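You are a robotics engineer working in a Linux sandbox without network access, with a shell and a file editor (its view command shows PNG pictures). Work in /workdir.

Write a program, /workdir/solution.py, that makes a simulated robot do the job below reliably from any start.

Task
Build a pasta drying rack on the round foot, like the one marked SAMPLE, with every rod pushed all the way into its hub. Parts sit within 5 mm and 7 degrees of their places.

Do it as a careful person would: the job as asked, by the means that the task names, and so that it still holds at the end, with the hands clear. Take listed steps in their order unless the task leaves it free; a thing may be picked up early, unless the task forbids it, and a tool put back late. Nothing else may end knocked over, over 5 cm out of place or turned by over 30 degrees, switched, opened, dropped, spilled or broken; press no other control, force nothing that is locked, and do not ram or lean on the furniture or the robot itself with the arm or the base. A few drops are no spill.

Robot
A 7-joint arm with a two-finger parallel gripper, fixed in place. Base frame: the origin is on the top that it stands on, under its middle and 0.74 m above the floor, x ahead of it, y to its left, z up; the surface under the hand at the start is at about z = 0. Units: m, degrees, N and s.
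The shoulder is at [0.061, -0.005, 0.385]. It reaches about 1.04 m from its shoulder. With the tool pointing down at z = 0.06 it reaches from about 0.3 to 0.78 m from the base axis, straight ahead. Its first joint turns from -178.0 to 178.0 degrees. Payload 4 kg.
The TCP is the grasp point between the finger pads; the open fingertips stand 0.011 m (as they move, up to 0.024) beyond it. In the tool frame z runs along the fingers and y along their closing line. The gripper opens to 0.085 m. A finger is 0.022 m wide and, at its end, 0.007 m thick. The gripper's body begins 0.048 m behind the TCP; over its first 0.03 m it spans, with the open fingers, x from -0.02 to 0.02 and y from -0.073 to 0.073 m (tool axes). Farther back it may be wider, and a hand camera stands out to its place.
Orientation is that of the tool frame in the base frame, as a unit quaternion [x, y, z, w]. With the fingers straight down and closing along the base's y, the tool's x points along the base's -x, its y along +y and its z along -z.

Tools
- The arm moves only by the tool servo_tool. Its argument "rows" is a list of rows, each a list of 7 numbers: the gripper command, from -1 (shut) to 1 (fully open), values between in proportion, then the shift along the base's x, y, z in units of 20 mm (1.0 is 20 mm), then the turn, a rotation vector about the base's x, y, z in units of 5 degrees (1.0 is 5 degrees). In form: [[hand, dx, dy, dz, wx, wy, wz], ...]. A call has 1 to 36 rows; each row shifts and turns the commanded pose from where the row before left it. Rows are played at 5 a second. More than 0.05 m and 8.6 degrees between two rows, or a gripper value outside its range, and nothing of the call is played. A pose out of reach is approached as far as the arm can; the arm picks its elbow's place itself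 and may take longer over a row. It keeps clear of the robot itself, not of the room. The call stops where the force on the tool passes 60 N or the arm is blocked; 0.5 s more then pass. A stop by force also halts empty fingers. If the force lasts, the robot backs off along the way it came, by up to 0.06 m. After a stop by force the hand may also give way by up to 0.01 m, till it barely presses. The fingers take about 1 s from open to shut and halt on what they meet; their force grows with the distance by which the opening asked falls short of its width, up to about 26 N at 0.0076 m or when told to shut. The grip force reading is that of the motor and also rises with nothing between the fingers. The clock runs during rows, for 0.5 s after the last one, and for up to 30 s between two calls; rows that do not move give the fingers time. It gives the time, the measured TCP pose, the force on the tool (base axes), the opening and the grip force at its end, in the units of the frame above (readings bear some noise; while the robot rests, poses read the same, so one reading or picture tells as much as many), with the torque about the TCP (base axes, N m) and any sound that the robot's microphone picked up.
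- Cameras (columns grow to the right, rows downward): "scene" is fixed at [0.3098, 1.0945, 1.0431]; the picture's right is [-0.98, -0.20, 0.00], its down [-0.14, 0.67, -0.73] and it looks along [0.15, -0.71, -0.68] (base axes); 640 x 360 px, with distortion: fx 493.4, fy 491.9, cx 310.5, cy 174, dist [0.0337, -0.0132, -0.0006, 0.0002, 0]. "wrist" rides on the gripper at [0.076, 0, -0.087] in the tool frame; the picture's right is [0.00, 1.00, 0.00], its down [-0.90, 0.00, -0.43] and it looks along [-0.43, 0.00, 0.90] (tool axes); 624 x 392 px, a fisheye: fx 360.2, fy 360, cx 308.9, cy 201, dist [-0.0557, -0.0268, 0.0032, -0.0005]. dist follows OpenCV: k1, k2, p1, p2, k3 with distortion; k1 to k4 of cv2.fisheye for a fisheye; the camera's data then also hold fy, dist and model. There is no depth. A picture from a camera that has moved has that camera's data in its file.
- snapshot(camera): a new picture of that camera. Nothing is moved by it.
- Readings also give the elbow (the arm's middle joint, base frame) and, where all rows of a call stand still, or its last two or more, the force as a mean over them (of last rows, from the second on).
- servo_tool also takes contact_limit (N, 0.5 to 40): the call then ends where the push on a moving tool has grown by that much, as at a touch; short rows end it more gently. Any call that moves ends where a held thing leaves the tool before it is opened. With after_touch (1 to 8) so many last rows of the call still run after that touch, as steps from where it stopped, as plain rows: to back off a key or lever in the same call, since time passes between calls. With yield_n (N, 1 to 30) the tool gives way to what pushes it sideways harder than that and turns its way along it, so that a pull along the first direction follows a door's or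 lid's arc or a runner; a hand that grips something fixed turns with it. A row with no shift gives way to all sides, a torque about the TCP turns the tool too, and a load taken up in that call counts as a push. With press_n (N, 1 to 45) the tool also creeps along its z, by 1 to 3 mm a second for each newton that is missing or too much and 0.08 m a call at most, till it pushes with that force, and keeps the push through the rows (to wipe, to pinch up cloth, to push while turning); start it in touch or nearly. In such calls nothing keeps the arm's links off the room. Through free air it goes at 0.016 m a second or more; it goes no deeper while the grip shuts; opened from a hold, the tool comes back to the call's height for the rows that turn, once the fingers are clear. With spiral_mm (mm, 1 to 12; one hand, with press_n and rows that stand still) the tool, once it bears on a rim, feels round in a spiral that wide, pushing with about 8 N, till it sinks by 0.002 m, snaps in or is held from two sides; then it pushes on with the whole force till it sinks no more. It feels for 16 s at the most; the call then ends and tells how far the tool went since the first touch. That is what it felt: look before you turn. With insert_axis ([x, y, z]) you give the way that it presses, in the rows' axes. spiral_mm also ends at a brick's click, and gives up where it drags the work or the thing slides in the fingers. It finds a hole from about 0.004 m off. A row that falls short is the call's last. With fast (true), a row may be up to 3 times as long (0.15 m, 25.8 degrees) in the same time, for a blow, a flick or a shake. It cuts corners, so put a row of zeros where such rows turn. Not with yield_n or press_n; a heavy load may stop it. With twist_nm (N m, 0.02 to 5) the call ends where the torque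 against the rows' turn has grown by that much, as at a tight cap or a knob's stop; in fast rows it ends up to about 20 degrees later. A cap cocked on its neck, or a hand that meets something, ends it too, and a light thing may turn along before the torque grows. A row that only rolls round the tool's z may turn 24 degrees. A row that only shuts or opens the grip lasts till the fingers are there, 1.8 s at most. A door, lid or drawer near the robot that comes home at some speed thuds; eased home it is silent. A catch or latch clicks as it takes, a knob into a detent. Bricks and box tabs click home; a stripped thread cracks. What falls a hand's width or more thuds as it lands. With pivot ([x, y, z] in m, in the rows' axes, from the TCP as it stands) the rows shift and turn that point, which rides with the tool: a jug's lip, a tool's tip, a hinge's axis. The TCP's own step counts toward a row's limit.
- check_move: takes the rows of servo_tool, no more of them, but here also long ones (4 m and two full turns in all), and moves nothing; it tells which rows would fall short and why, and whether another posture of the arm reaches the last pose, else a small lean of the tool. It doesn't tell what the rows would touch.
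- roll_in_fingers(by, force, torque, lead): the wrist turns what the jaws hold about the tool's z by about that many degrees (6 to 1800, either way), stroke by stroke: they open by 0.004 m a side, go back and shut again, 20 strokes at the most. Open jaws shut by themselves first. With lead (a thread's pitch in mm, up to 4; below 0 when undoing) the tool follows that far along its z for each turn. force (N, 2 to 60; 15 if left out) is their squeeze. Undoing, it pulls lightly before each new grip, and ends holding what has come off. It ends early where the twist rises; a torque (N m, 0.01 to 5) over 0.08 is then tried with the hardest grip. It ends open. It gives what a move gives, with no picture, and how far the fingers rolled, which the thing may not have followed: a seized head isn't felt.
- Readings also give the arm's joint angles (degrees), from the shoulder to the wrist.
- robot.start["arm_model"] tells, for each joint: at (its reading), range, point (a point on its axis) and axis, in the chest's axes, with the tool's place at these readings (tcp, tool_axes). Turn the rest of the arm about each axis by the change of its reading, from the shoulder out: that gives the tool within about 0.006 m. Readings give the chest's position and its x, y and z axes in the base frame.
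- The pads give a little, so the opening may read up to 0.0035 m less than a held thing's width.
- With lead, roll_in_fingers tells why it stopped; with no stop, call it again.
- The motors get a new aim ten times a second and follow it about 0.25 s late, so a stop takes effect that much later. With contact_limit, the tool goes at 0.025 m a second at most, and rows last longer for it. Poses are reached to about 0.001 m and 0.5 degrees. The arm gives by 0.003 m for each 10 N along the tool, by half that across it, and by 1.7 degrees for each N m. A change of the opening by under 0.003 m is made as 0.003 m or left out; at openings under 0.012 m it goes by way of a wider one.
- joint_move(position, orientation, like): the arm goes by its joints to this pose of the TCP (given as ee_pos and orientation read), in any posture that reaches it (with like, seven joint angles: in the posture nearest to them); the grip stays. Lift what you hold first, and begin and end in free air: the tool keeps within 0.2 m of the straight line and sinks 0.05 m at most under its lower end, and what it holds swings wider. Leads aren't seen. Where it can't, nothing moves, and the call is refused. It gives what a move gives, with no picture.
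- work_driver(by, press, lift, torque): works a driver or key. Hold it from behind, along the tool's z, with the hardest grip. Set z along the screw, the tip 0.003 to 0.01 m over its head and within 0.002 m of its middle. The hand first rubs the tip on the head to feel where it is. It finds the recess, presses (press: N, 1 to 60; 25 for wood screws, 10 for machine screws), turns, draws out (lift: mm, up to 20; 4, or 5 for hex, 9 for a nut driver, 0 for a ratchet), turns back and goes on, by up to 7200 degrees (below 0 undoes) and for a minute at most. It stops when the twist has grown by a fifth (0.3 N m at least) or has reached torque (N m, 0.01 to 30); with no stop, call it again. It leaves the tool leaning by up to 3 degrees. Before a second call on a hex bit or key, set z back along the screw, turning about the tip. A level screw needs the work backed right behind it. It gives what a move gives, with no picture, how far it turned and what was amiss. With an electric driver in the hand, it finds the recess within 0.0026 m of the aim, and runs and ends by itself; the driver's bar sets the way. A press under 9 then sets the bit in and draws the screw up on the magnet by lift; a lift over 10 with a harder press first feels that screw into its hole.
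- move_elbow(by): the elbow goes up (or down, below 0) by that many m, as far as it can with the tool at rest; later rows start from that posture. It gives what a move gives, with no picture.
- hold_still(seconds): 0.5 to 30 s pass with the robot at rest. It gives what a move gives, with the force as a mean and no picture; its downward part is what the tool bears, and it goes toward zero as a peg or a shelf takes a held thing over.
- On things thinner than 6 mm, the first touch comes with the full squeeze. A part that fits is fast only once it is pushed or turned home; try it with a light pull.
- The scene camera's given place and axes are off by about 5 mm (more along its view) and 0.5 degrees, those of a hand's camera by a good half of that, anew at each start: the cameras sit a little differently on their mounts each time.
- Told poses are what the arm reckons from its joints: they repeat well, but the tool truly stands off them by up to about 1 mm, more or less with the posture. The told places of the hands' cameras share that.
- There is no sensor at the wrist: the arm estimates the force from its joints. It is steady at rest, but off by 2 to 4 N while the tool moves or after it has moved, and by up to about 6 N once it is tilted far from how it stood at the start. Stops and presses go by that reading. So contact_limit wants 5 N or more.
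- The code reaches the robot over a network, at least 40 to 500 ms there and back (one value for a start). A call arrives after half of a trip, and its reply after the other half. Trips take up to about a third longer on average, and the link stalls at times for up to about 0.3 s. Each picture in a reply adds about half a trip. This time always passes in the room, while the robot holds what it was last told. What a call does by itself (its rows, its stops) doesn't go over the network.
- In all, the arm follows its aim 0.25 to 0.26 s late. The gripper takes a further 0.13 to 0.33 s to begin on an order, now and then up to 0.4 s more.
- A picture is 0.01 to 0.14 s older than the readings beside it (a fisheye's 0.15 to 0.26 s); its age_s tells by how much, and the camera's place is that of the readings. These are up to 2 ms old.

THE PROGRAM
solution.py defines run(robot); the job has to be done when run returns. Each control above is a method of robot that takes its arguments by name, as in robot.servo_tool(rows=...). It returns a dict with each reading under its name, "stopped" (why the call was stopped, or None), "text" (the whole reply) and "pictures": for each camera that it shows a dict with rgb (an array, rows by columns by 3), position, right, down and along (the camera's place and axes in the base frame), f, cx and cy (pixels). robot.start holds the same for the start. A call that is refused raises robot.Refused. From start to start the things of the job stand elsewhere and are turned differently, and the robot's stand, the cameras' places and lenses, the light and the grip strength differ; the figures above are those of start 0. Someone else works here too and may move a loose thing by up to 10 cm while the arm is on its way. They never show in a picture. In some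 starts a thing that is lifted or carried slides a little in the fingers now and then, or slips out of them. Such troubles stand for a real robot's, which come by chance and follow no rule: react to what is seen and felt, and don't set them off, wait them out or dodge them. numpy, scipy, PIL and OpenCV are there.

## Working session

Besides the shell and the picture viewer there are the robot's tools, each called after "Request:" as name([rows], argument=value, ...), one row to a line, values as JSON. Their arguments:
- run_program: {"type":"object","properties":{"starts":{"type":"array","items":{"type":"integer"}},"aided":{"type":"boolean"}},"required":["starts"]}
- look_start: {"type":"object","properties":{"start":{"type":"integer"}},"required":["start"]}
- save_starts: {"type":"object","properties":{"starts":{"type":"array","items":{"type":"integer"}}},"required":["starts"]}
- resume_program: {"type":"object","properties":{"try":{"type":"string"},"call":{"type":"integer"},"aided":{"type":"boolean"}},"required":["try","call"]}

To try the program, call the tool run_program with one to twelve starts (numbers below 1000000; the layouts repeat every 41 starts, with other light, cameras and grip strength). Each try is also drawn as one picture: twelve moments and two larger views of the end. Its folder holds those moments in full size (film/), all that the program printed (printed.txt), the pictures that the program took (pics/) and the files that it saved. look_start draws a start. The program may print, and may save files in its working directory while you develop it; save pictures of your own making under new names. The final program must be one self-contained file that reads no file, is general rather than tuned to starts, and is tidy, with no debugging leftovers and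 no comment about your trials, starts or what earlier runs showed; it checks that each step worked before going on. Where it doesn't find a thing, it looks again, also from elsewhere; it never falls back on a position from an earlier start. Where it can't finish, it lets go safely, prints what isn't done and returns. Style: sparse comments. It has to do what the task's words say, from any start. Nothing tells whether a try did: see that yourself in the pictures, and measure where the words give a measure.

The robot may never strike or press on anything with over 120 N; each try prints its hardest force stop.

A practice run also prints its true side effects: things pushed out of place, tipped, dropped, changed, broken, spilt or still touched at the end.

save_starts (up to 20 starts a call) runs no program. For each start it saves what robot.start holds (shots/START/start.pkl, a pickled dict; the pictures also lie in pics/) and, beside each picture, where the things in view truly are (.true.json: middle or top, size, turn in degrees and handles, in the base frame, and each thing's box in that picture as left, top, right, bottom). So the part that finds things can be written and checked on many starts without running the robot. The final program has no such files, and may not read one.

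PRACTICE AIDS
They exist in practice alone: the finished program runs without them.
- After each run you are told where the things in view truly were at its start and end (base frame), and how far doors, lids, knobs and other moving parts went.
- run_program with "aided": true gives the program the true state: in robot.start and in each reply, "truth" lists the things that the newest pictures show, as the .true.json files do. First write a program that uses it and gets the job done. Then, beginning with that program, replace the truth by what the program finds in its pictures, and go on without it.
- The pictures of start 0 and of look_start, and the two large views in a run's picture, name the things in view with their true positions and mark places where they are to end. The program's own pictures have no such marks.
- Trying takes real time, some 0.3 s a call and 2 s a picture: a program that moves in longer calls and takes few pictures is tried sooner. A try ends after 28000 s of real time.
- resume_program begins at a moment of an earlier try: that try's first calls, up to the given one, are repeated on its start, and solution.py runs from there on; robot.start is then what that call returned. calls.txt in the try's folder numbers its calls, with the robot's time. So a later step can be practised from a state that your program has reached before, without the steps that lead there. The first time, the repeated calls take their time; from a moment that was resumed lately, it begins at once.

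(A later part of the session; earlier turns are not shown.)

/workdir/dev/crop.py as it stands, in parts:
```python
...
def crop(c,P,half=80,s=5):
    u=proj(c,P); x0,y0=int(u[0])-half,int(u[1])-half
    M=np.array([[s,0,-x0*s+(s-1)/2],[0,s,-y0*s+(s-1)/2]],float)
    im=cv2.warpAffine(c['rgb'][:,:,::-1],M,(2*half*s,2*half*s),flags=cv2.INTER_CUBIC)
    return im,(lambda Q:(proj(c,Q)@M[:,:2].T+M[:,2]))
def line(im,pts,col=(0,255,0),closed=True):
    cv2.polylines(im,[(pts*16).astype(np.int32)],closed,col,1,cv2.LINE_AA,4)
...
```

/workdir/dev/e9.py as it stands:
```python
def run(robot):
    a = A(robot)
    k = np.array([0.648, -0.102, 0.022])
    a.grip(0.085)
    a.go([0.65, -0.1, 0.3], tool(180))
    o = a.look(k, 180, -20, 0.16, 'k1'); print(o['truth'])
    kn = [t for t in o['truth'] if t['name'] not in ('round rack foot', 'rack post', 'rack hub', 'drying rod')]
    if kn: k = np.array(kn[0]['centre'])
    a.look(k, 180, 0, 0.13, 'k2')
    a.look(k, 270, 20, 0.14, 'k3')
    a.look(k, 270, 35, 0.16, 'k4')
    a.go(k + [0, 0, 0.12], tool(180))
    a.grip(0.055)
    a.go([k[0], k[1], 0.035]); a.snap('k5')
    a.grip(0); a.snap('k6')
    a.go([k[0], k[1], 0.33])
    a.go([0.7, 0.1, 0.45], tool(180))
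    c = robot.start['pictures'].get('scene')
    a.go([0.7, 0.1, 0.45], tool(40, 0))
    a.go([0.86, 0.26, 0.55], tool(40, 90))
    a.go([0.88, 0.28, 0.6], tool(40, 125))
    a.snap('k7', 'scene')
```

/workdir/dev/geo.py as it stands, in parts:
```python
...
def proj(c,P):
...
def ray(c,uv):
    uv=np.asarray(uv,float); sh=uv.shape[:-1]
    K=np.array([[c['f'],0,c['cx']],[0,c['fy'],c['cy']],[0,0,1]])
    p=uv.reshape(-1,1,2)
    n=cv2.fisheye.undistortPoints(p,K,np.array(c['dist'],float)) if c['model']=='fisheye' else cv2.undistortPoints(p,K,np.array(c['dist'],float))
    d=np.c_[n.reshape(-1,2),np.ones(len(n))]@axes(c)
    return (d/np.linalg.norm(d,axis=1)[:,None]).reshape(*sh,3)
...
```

View /workdir/pics/a.png

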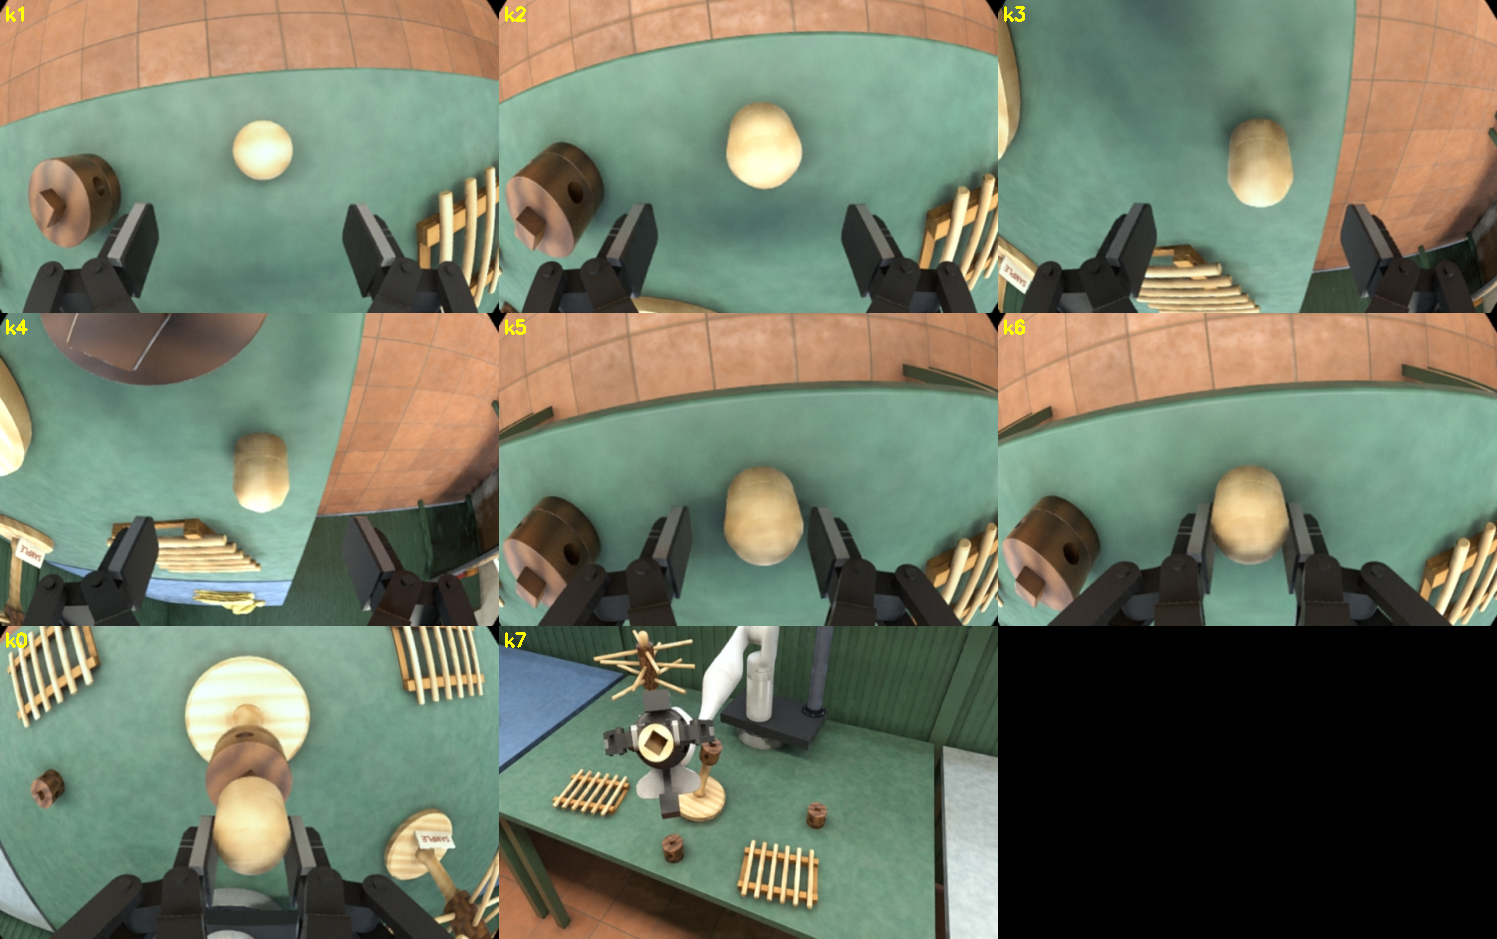

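View /workdir/pics/b.png

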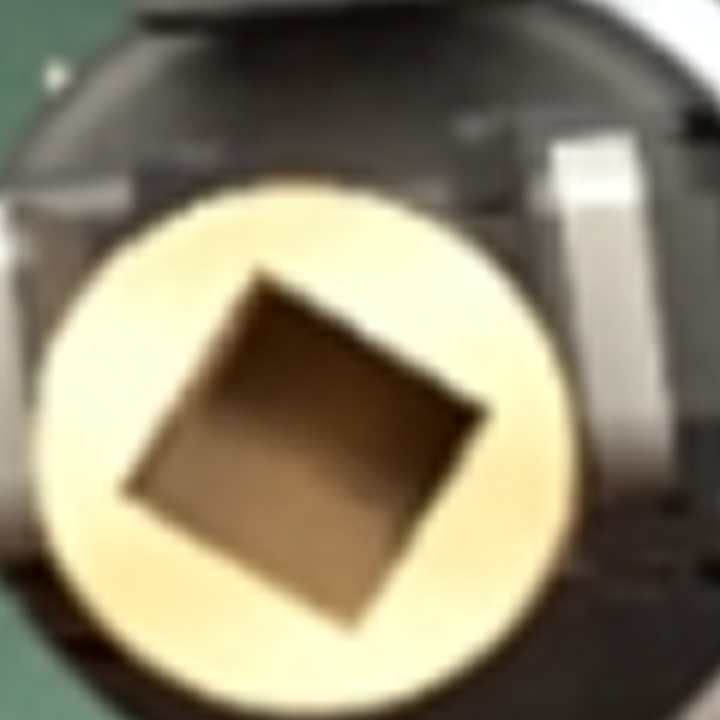

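```bash
cd /workdir; python - <<'E'
import json,pickle,numpy as np
np.set_printoptions(precision=3,suppress=True,linewidth=200)
S=set()
for n in range(40):
    st=pickle.load(open(f'shots/{n}/start.pkl','rb'))
    th=json.load(open(f'shots/{n}/pics/000_scene.true.json'))['things']
    for t in th: S.add((t['name'],tuple(t['size']),t['centre'][2]))
    f=[t for t in th if 'foot' in t['name']]
    P=np.array([t['centre'][:2] for t in th])-[0.06,0]
    az=np.degrees(np.arctan2(P[:,1],P[:,0])); r=np.hypot(*P.T)
    e=np.array(st['ee_pos']); fa=np.array(f[0]['centre'][:2])-[0.06,0] if f else np.zeros(2)
    H=np.array([t['centre'][:2] for t in th if 'hub' in t['name']])
    po=[t for t in th if 'post' in t['name']]
    print(n,len(th),'ee',e,'az %.0f'%np.degrees(np.arctan2(e[1],e[0]-.06)),'foot r %.2f az %.0f'%(np.hypot(*fa),np.degrees(np.arctan2(fa[1],fa[0]))),'az %.0f..%.0f r %.2f..%.2f'%(az.min(),az.max(),r.min(),r.max()),'hubs r',np.hypot(*(H-[.06,0]).T),'d',np.hypot(*(H-fa-[.06,0]).T), 'post r %.2f'%np.hypot(*(np.array(po[0]['centre'][:2])-[.06,0])) if po else '', st['arm_model']['point'][0] if n<6 else '')
print(S)
E
```

```text
0 16 ee [ 0.547 -0.099  0.249] az -11 foot r 0.52 az 9 az -10..74 r 0.18..0.76 hubs r [0.382 0.178 0.367] d [0.495 0.351 0.174] post r 0.74 [0.06, 0.0, -0.1283]
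1 16 ee [ 0.5   -0.212  0.328] az -26 foot r 0.34 az -13 az -44..35 r 0.29..0.66 hubs r [0.577 0.485 0.288] d [0.248 0.156 0.163] post r 0.39 [0.06, 0.0, -0.1283]
2 16 ee [ 0.374 -0.394  0.253] az -51 foot r 0.48 az -11 az -49..33 r 0.20..0.69 hubs r [0.2   0.288 0.606] d [0.368 0.199 0.188] post r 0.44 [0.06, 0.0, -0.1283]
3 16 ee [0.542 0.041 0.263] az 5 foot r 0.37 az -4 az -38..50 r 0.37..0.68 hubs r [0.563 0.37  0.422] d [0.197 0.158 0.368] post r 0.53 [0.06, 0.0, -0.1283]
4 16 ee [ 0.542 -0.035  0.324] az -4 foot r 0.46 az 21 az -19..71 r 0.26..0.66 hubs r [0.614 0.442 0.264] d [0.163 0.377 0.205] post r 0.46 [0.06, 0.0, -0.1283]
5 16 ee [0.45  0.357 0.247] az 42 foot r 0.24 az 25 az -14..75 r 0.24..0.61 hubs r [0.527 0.259 0.393] d [0.294 0.181 0.234] post r 0.61 [0.06, 0.0, -0.1283]
6 16 ee [0.511 0.189 0.315] az 23 foot r 0.51 az 41 az 15..84 r 0.27..0.64 hubs r [0.284 0.272 0.416] d [0.284 0.243 0.353] post r 0.36 
7 16 ee [ 0.406 -0.272  0.299] az -38 foot r 0.46 az -4 az -41..39 r 0.33..0.63 hubs r [0.433 0.414 0.476] d [0.152 0.154 0.341] post r 0.33 
8 16 ee [ 0.543 -0.001  0.252] az -0 foot r 0.40 az 35 az 6..96 r 0.19..0.65 hubs r [0.274 0.19  0.519] d [0.299 0.216 0.474] post r 0.53 
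9 16 ee [0.133 0.525 0.295] az 82 foot r 0.41 az 50 az 14..108 r 0.25..0.66 hubs r [0.562 0.44  0.253] d [0.204 0.416 0.165] post r 0.38 
10 16 ee [ 0.322 -0.294  0.349] az -48 foot r 0.35 az 5 az -41..58 r 0.34..0.59 hubs r [0.509 0.349 0.411] d [0.16  0.169 0.346] post r 0.34 
11 16 ee [ 0.382 -0.41   0.247] az -52 foot r 0.56 az -9 az -30..32 r 0.34..0.79 hubs r [0.468 0.508 0.339] d [0.147 0.202 0.217] post r 0.74 
12 16 ee [ 0.582 -0.075  0.274] az -8 foot r 0.39 az 13 az -25..60 r 0.21..0.63 hubs r [0.364 0.214 0.627] d [0.302 0.243 0.456] post r 0.36 
13 16 ee [0.433 0.136 0.285] az 20 foot r 0.50 az -18 az -45..18 r 0.27..0.83 hubs r [0.32  0.569 0.267] d [0.186 0.155 0.293] post r 0.46 
14 16 ee [ 0.361 -0.304  0.345] az -45 foot r 0.30 az -21 az -43..40 r 0.30..0.59 hubs r [0.591 0.478 0.454] d [0.321 0.189 0.405] post r 0.57 
15 16 ee [0.215 0.455 0.259] az 71 foot r 0.44 az 34 az 6..82 r 0.35..0.63 hubs r [0.59  0.349 0.379] d [0.172 0.242 0.335] post r 0.39 
16 16 ee [0.503 0.059 0.31 ] az 8 foot r 0.45 az 20 az -9..66 r 0.27..0.74 hubs r [0.352 0.636 0.266] d [0.197 0.186 0.188] post r 0.46 
17 16 ee [0.455 0.096 0.264] az 14 foot r 0.54 az -27 az -65..9 r 0.27..0.71 hubs r [0.363 0.408 0.268] d [0.182 0.165 0.335] post r 0.61 
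18 16 ee [0.131 0.441 0.341] az 81 foot r 0.47 az 55 az 25..90 r 0.31..0.66 hubs r [0.417 0.31  0.644] d [0.27  0.192 0.196] post r 0.46 
19 16 ee [0.509 0.189 0.35 ] az 23 foot r 0.45 az -13 az -32..40 r 0.30..0.78 hubs r [0.595 0.562 0.304] d [0.15  0.269 0.162] post r 0.63 
20 16 ee [0.193 0.483 0.296] az 75 foot r 0.35 az 47 az -6..96 r 0.28..0.59 hubs r [0.494 0.338 0.279] d [0.164 0.191 0.266] post r 0.44 
21 16 ee [0.494 0.249 0.323] az 30 foot r 0.42 az 19 az -9..77 r 0.40..0.72 hubs r [0.588 0.586 0.589] d [0.194 0.442 0.25 ] post r 0.50 
22 16 ee [0.38  0.389 0.306] az 51 foot r 0.58 az 21 az -2..81 r 0.40..0.72 hubs r [0.466 0.565 0.619] d [0.183 0.228 0.601] post r 0.72 
23 16 ee [ 0.294 -0.354  0.349] az -57 foot r 0.45 az -33 az -65..39 r 0.25..0.72 hubs r [0.463 0.33  0.247] d [0.168 0.154 0.443] post r 0.59 
24 16 ee [0.364 0.404 0.339] az 53 foot r 0.55 az 15 az -19..58 r 0.30..0.66 hubs r [0.542 0.298 0.405] d [0.286 0.257 0.156] post r 0.49 
25 16 ee [0.555 0.139 0.295] az 16 foot r 0.44 az 37 az -3..70 r 0.23..0.63 hubs r [0.596 0.351 0.234] d [0.179 0.179 0.207] post r 0.41 
26 16 ee [0.429 0.301 0.245] az 39 foot r 0.34 az 2 az -49..68 r 0.22..0.64 hubs r [0.489 0.499 0.253] d [0.195 0.162 0.333] post r 0.22 
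27 16 ee [0.417 0.185 0.317] az 27 foot r 0.40 az 36 az 13..107 r 0.21..0.68 hubs r [0.55  0.268 0.359] d [0.195 0.403 0.346] post r 0.21 
28 16 ee [0.461 0.287 0.352] az 36 foot r 0.41 az 10 az -13..65 r 0.26..0.73 hubs r [0.594 0.562 0.259] d [0.226 0.261 0.215] post r 0.48 
29 16 ee [ 0.543 -0.027  0.27 ] az -3 foot r 0.45 az 41 az -3..86 r 0.28..0.69 hubs r [0.602 0.368 0.284] d [0.153 0.326 0.222] post r 0.48 
30 16 ee [0.542 0.046 0.263] az 5 foot r 0.52 az 20 az -22..67 r 0.23..0.65 hubs r [0.233 0.27  0.338] d [0.289 0.31  0.376] post r 0.32 
31 16 ee [0.491 0.327 0.312] az 37 foot r 0.28 az 10 az -32..51 r 0.28..0.63 hubs r [0.54  0.523 0.455] d [0.266 0.24  0.198] post r 0.45 
32 16 ee [0.541 0.05  0.3  ] az 6 foot r 0.50 az 4 az -14..64 r 0.27..0.78 hubs r [0.54  0.272 0.394] d [0.184 0.227 0.178] post r 0.71 
33 16 ee [0.147 0.435 0.334] az 79 foot r 0.38 az 42 az 5..97 r 0.34..0.60 hubs r [0.518 0.533 0.337] d [0.149 0.361 0.339] post r 0.40 
34 16 ee [0.353 0.413 0.334] az 55 foot r 0.30 az 55 az 1..90 r 0.30..0.63 hubs r [0.569 0.568 0.471] d [0.277 0.268 0.192] post r 0.52 
35 16 ee [0.531 0.026 0.282] az 3 foot r 0.59 az 19 az -11..60 r 0.28..0.77 hubs r [0.327 0.402 0.276] d [0.323 0.196 0.343] post r 0.58 
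36 16 ee [0.552 0.189 0.28 ] az 21 foot r 0.36 az 32 az -11..77 r 0.24..0.68 hubs r [0.504 0.243 0.679] d [0.151 0.18  0.494] post r 0.63 
37 16 ee [0.377 0.434 0.264] az 54 foot r 0.39 az 24 az -0..80 r 0.16..0.69 hubs r [0.519 0.161 0.395] d [0.2   0.244 0.189] post r 0.54 
38 16 ee [ 0.247 -0.349  0.291] az -62 foot r 0.45 az -17 az -46..33 r 0.15..0.73 hubs r [0.621 0.15  0.48 ] d [0.177 0.357 0.19 ] post r 0.50 
39 16 ee [0.127 0.479 0.272] az 82 foot r 0.24 az 45 az 4..78 r 0.24..0.70 hubs r [0.424 0.41  0.503] d [0.248 0.177 0.266] post r 0.56 
{('round rack foot', (0.164, 0.164, 0.039), 0.02), ('rack hub', (0.056, 0.056, 0.061), 0.031), ('drying rod', (0.012, 0.012, 0.16), 0.018), ('rack post', (0.04, 0.04, 0.165), 0.083)}
```

```bash
cd /workdir; python - <<'E'
import sys; sys.path.insert(0,'dev')
from crop import *
ims=[]
for n in (38,37,39,8,0,5):
    st=pickle.load(open(f'shots/{n}/start.pkl','rb')); c=st['pictures']['scene']
    im,f=crop(c,np.array([0.05,0,0.1]),100,3)
    for z,col in ((0,(0,255,0)),(0.1,(0,255,255))):
        line(im,f(np.array([[0.15,0.15,z],[0.15,-0.15,z],[-0.15,-0.15,z],[-0.15,0.15,z]])),col)
    line(im,f(np.array([[0.06,0,0],[0.06,0,0.385]])),(0,0,255))
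    line(im,f(np.array([[0,0,0],[0.2,0,0]])),(255,0,255))
    cv2.putText(im,str(n),(5,25),0,1,(0,255,255),2); ims.append(im)
cv2.imwrite('pics/a.png',np.vstack([np.hstack(ims[:3]),np.hstack(ims[3:])]))
print(st['arm_model']); print(st['text'])
E
```

```text
{'at': [37.66, 38.32, -7.9, 82.58, 5.66, 59.48, 133.25], 'range': [[-175.0, 175.0], [-126.0, 126.0], [-175.0, 175.0], [2.0, 145.0], [-175.0, 175.0], [-117.0, 117.0], [-175.0, 175.0]], 'point': [[0.06, 0.0, -0.1283], [0.0633, -0.0043, 0.0], [0.1704, 0.0704, 0.1651], [0.2693, 0.1546, 0.3307], [0.3879, 0.29, 0.2254], [0.4503, 0.3567, 0.1717], [0.4502, 0.3568, 0.0042]], 'axis': [[0.0, 0.0, 1.0], [-0.6109, 0.7917, 0.0], [-0.4908, -0.3788, -0.7846], [-0.6905, 0.7183, 0.0852], [-0.5902, -0.6277, 0.5076], [-0.7284, 0.6851, 0.0002], [-0.0001, -0.0004, 1.0]], 'slides': [False, False, False, False, False, False, False], 'tcp': [0.4502, 0.3569, -0.1378], 'tool_axes': [[-1.0, -0.0001, -0.0001], [-0.0001, 1.0, 0.0004], [0.0001, 0.0004, -1.0]]}
time_s: 0.0
ee_pos: [0.4502, 0.3568, 0.247]
orientation: [0.0, 1.0, 0.0, 0.0]
force: [0.0, 0.0, 0.0]
ft_torque: [0.0, 0.0, 0.0]
grip_width: 0.0851
finger_force: 0.0
joint angles: [37.7, 38.3, -7.9, 82.6, 5.7, 59.5, 133.3]
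elbow: [0.2691, 0.1549, 0.7159]
chest position: [0.0003, 0.0002, 0.3848]
chest axes: [[1.0, 0.0, 0.0], [0.0, 1.0, 0.0], [0.0, 0.0, 1.0]]
```

View /workdir/pics/a.png

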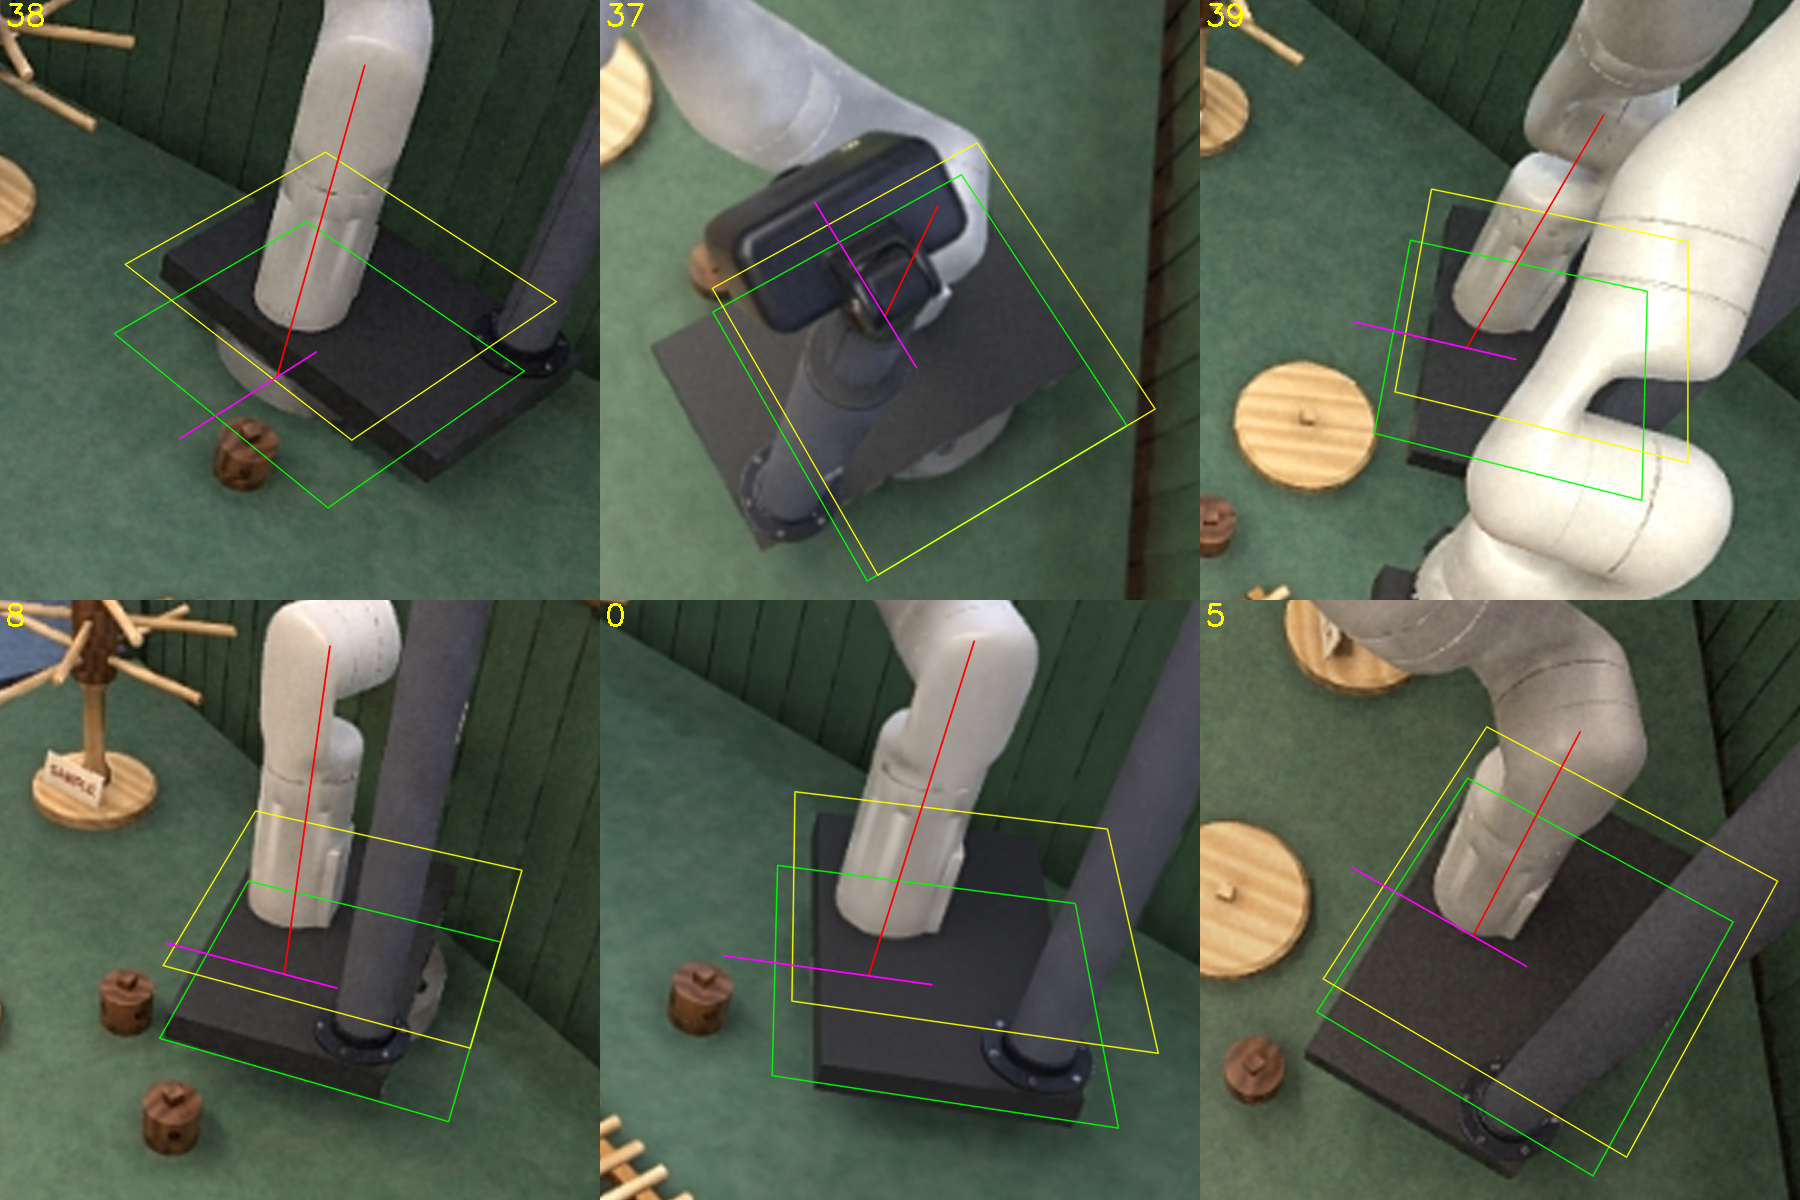

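```bash
cd /workdir; python - <<'E'
import sys; sys.path.insert(0,'dev')
from crop import *
def tri(obs):
    A=np.zeros((3,3));b=np.zeros(3)
    for n,(ox,oy),(x,y) in obs:
        c=pickle.load(open(f'shots/{n}/start.pkl','rb'))['pictures']['scene']
        u=proj(c,np.array([0.05,0,0.1])); x0,y0=int(u[0])-100,int(u[1])-100
        d=ray(c,np.array([x0+(x-ox-1)/3,y0+(y-oy-1)/3])); M=np.eye(3)-np.outer(d,d); A+=M;b+=M@c['position']
    return np.linalg.solve(A,b)
print('front-left top',tri([(38,(0,0),(430,462)),(37,(600,0),(652,347)),(0,(600,600),(815,1065)),(5,(1200,600),(1305,1050)),(8,(0,600),(165,1012))]))
print('front-right top',tri([(38,(0,0),(160,258)),(0,(600,600),(812,815)),(39,(1200,0),(1450,208))]))
print('back-left',tri([(37,(600,0),(765,550)),(0,(600,600),(1083,1095)),(5,(1200,600),(1513,1165))]))
print('mast',tri([(38,(0,0),(520,340)),(37,(600,0),(785,497)),(0,(600,600),(1037,1050)),(8,(0,600),(360,1035))]))
E
```

```text
front-left top [0.1262 0.2205 0.1067]
front-right top [ 0.1263 -0.1237  0.1023]
back-left [-0.0777  0.2197  0.112 ]
mast [-0.0522  0.1816  0.1155]
```

```bash
cd /workdir; python - <<'E'
import sys; sys.path.insert(0,'dev')
from crop import *
def draw(c,p,R,half,s):
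    im,f=crop(c,p-R[:,2]*0.12,half,s)
    for z in (-0.087,-0.2):
        for L in ([[-.1,0,z],[.1,0,z]],[[0,-.1,z],[0,.1,z]]): line(im,f(p+np.array(L)@R.T),(0,255,255) if z>-0.1 else (255,255,0),False)
        for k in (-.1,-.05,.05,.1):
            for P in ([k,0,z],[0,k,z]): cv2.circle(im,tuple(f(p+R@P).astype(int)),3,(0,0,255) if P[0]>0 else (0,255,0),-1)
    line(im,f(p+np.array([[0,0,0],[0,0,-.3095]])@R.T),(0,0,255),False)
    return im
c=pickle.load(open('runs/012_start3/k7.pkl','rb'))
ims=[draw(c,c['p'],c['R'],100,3)]
for n in (1,2,4,9,15):
    st=pickle.load(open(f'shots/{n}/start.pkl','rb'))
    ims.append(draw(st['pictures']['scene'],np.array(st['ee_pos']),Rot.from_quat(st['orientation']).as_matrix(),100,3))
cv2.imwrite('pics/a.png',np.vstack([np.hstack(ims[:3]),np.hstack(ims[3:])]))
E
```

```text
(no output)
```

View /workdir/pics/a.png

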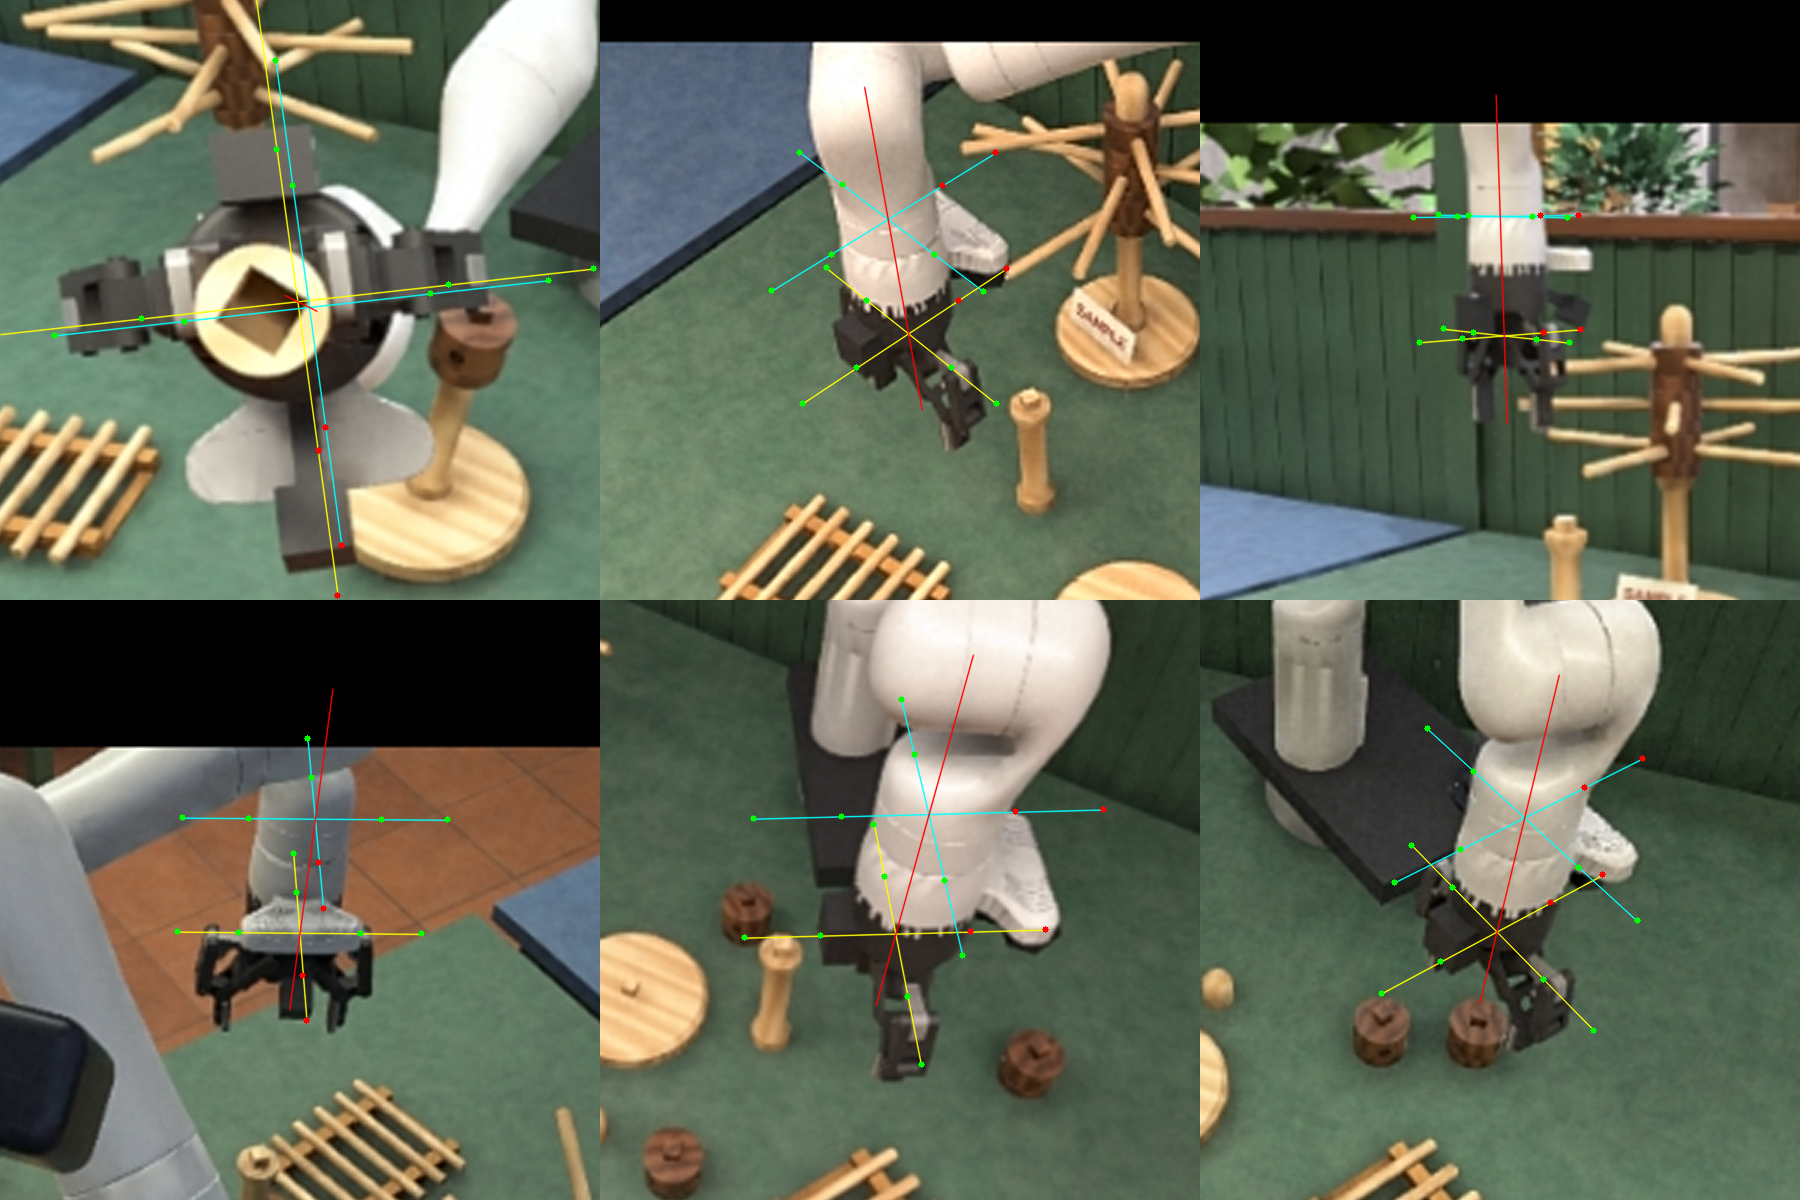

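```bash
cd /workdir; df -h . | tail -1; ls runs/014_start3/pics | head; cat runs/014_start3/pics/*_wrist.json | head -c 1500; echo; head -20 runs/014_start3/calls.txt; python - <<'E'
import pickle
c=pickle.load(open('runs/012_start3/k2.pkl','rb')); print({k:v for k,v in c.items() if k not in('rgb','truth')})
import numpy as np
for n in range(0,40,6):
    st=pickle.load(open(f'shots/{n}/start.pkl','rb')); c=st['pictures']['wrist']
    from scipy.spatial.transform import Rotation as Rot
    R=Rot.from_quat(st['orientation']).as_matrix()
    print(n,((np.array(c['position'])-st['ee_pos'])@R).round(4),(np.array(c['along'])@R).round(4),(np.array(c['right'])@R).round(4),c['f'],c['fy'],c['cx'],c['cy'],c['dist'])
E
```

```text
/dev/vda        252G  1.7G   80G   3% /
052_wrist.json
052_wrist.png
060_wrist.json
060_wrist.png
067_wrist.json
067_wrist.png
072_wrist.json
072_wrist.png
078_wrist.json
078_wrist.png
{"position": [0.4921, 0.015, 0.35], "right": [0.5872, -0.8095, -0.0043], "down": [-0.7314, -0.5328, 0.4258], "along": [-0.3469, -0.2469, -0.9048], "f": 360.2, "cx": 308.9, "cy": 201.0, "fy": 360.0, "dist": [-0.0557, -0.0268, 0.0032, -0.0005], "model": "fisheye", "age_s": 0.178}{"position": [0.4939, 0.0149, 0.3338], "right": [0.5873, -0.8093, -0.0047], "down": [-0.7309, -0.5328, 0.4264], "along": [-0.3476, -0.2471, -0.9045], "f": 360.2, "cx": 308.9, "cy": 201.0, "fy": 360.0, "dist": [-0.0557, -0.0268, 0.0032, -0.0005], "model": "fisheye", "age_s": 0.187}{"position": [0.495, 0.0152, 0.3338], "right": [0.5872, -0.8094, -0.0049], "down": [-0.7308, -0.5328, 0.4266], "along": [-0.348, -0.2469, -0.9044], "f": 360.2, "cx": 308.9, "cy": 201.0, "fy": 360.0, "dist": [-0.0557, -0.0268, 0.0032, -0.0005], "model": "fisheye", "age_s": 0.186}{"position": [0.4966, 0.0158, 0.3455], "right":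 [0.5874, -0.8093, -0.0042], "down": [-0.7304, -0.5323, 0.428], "along": [-0.3486, -0.2482, -0.9038], "f": 360.2, "cx": 308.9, "cy": 201.0, "fy": 360.0, "dist": [-0.0557, -0.0268, 0.0032, -0.0005], "model": "fisheye", "age_s": 0.193}{"position": [0.498, 0.0153, 0.3458], "right": [0.5871, -0.8094, -0.0048], "down": [-0.7301, -0.5322, 0.4286], "along": [-0.3494, -0.2482, -0.9035], "f": 360.2, "cx": 308.9, "cy": 201.0, "fy": 360.0, "dist": [-0.0557, -0.0268, 0.0032, -0.0005], "model": "fisheye", "age_s": 0.164}{"position": [0.4929, 0.0134, 0.3338], "right": [0.587, -0.8096, -0.0046], "down": [-0.7312, -0.5326, 
1 1.4 s servo_tool
2 9.6 s joint_move
3 11.5 s servo_tool
4 13.8 s servo_tool
5 14.9 s servo_tool
6 15.1 s snapshot
7 16.5 s servo_tool
8 16.7 s snapshot
9 18.5 s servo_tool
10 18.8 s snapshot
11 20.6 s servo_tool
12 22.3 s hold_still
13 24.4 s servo_tool
14 25.8 s servo_tool
15 26.0 s snapshot
16 27.0 s servo_tool
17 27.9 s servo_tool
18 28.8 s servo_tool
19 29.8 s servo_tool
20 30.7 s servo_tool
{'position': array([ 0.7042, -0.1024,  0.1367]), 'right': array([-0.0033, -1.    ,  0.0014]), 'down': array([-0.9013,  0.0036,  0.4331]), 'along': array([-4.331e-01,  2.000e-04, -9.014e-01]), 'f': 360.2, 'cx': 308.9, 'cy': 201.0, 'fy': 360.0, 'dist': array([-0.0557, -0.0268,  0.0032, -0.0005]), 'model': 'fisheye', 'age_s': 0.177, 'p': array([ 0.6283, -0.1021,  0.0516]), 'R': array([[ 9.9997400e-01, -5.9999220e-03, -3.9999480e-03],
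       [-5.9999220e-03, -9.9998200e-01,  1.1999844e-05],
       [-3.9999480e-03,  1.1999844e-05, -9.9999200e-01]]), 'w': 0.0847, 'q': [-8.2, 60.3, 4.0, 77.2, -5.0, 42.8, 13.6]}
0 [ 0.0759 -0.     -0.0855] [-4.306e-01  4.000e-04  9.026e-01] [-8.e-04  1.e+00 -9.e-04] 360.2 360.0 308.9 201.0 [-0.0557 -0.0268  0.0032 -0.0005]
6 [ 0.0761  0.0001 -0.0856] [-4.311e-01 -3.000e-04  9.024e-01] [-5.e-04  1.e+00  1.e-04] 360.2 360.0 308.9 201.0 [-0.0557 -0.0268  0.0032 -0.0005]
12 [ 0.0757  0.0002 -0.0856] [-4.315e-01 -6.000e-04  9.022e-01] [8.0e-04 1.0e+00 1.1e-03] 360.2 360.0 308.9 201.0 [-0.0557 -0.0268  0.0032 -0.0005]
18 [ 0.0764  0.0004 -0.0854] [-0.4308 -0.0022  0.9025] [5.0e-04 1.0e+00 2.6e-03] 360.2 360.0 308.9 201.0 [-0.0557 -0.0268  0.0032 -0.0005]
24 [ 0.0758  0.0002 -0.0853] [-0.4307  0.0013  0.9025] [ 0.      1.     -0.0014] 360.2 360.0 308.9 201.0 [-0.0557 -0.0268  0.0032 -0.0005]
30 [ 0.0761  0.0002 -0.0854] [-4.303e-01 -1.000e-04  9.027e-01] [-1.9e-03  1.0e+00 -8.0e-04] 360.2 360.0 308.9 201.0 [-0.0557 -0.0268  0.0032 -0.0005]
36 [ 0.0762  0.0001 -0.0855] [-4.306e-01  5.000e-04  9.025e-01] [-1.e-04  1.e+00 -6.e-04] 360.2 360.0 308.9 201.0 [-0.0557 -0.0268  0.0032 -0.0005]
```

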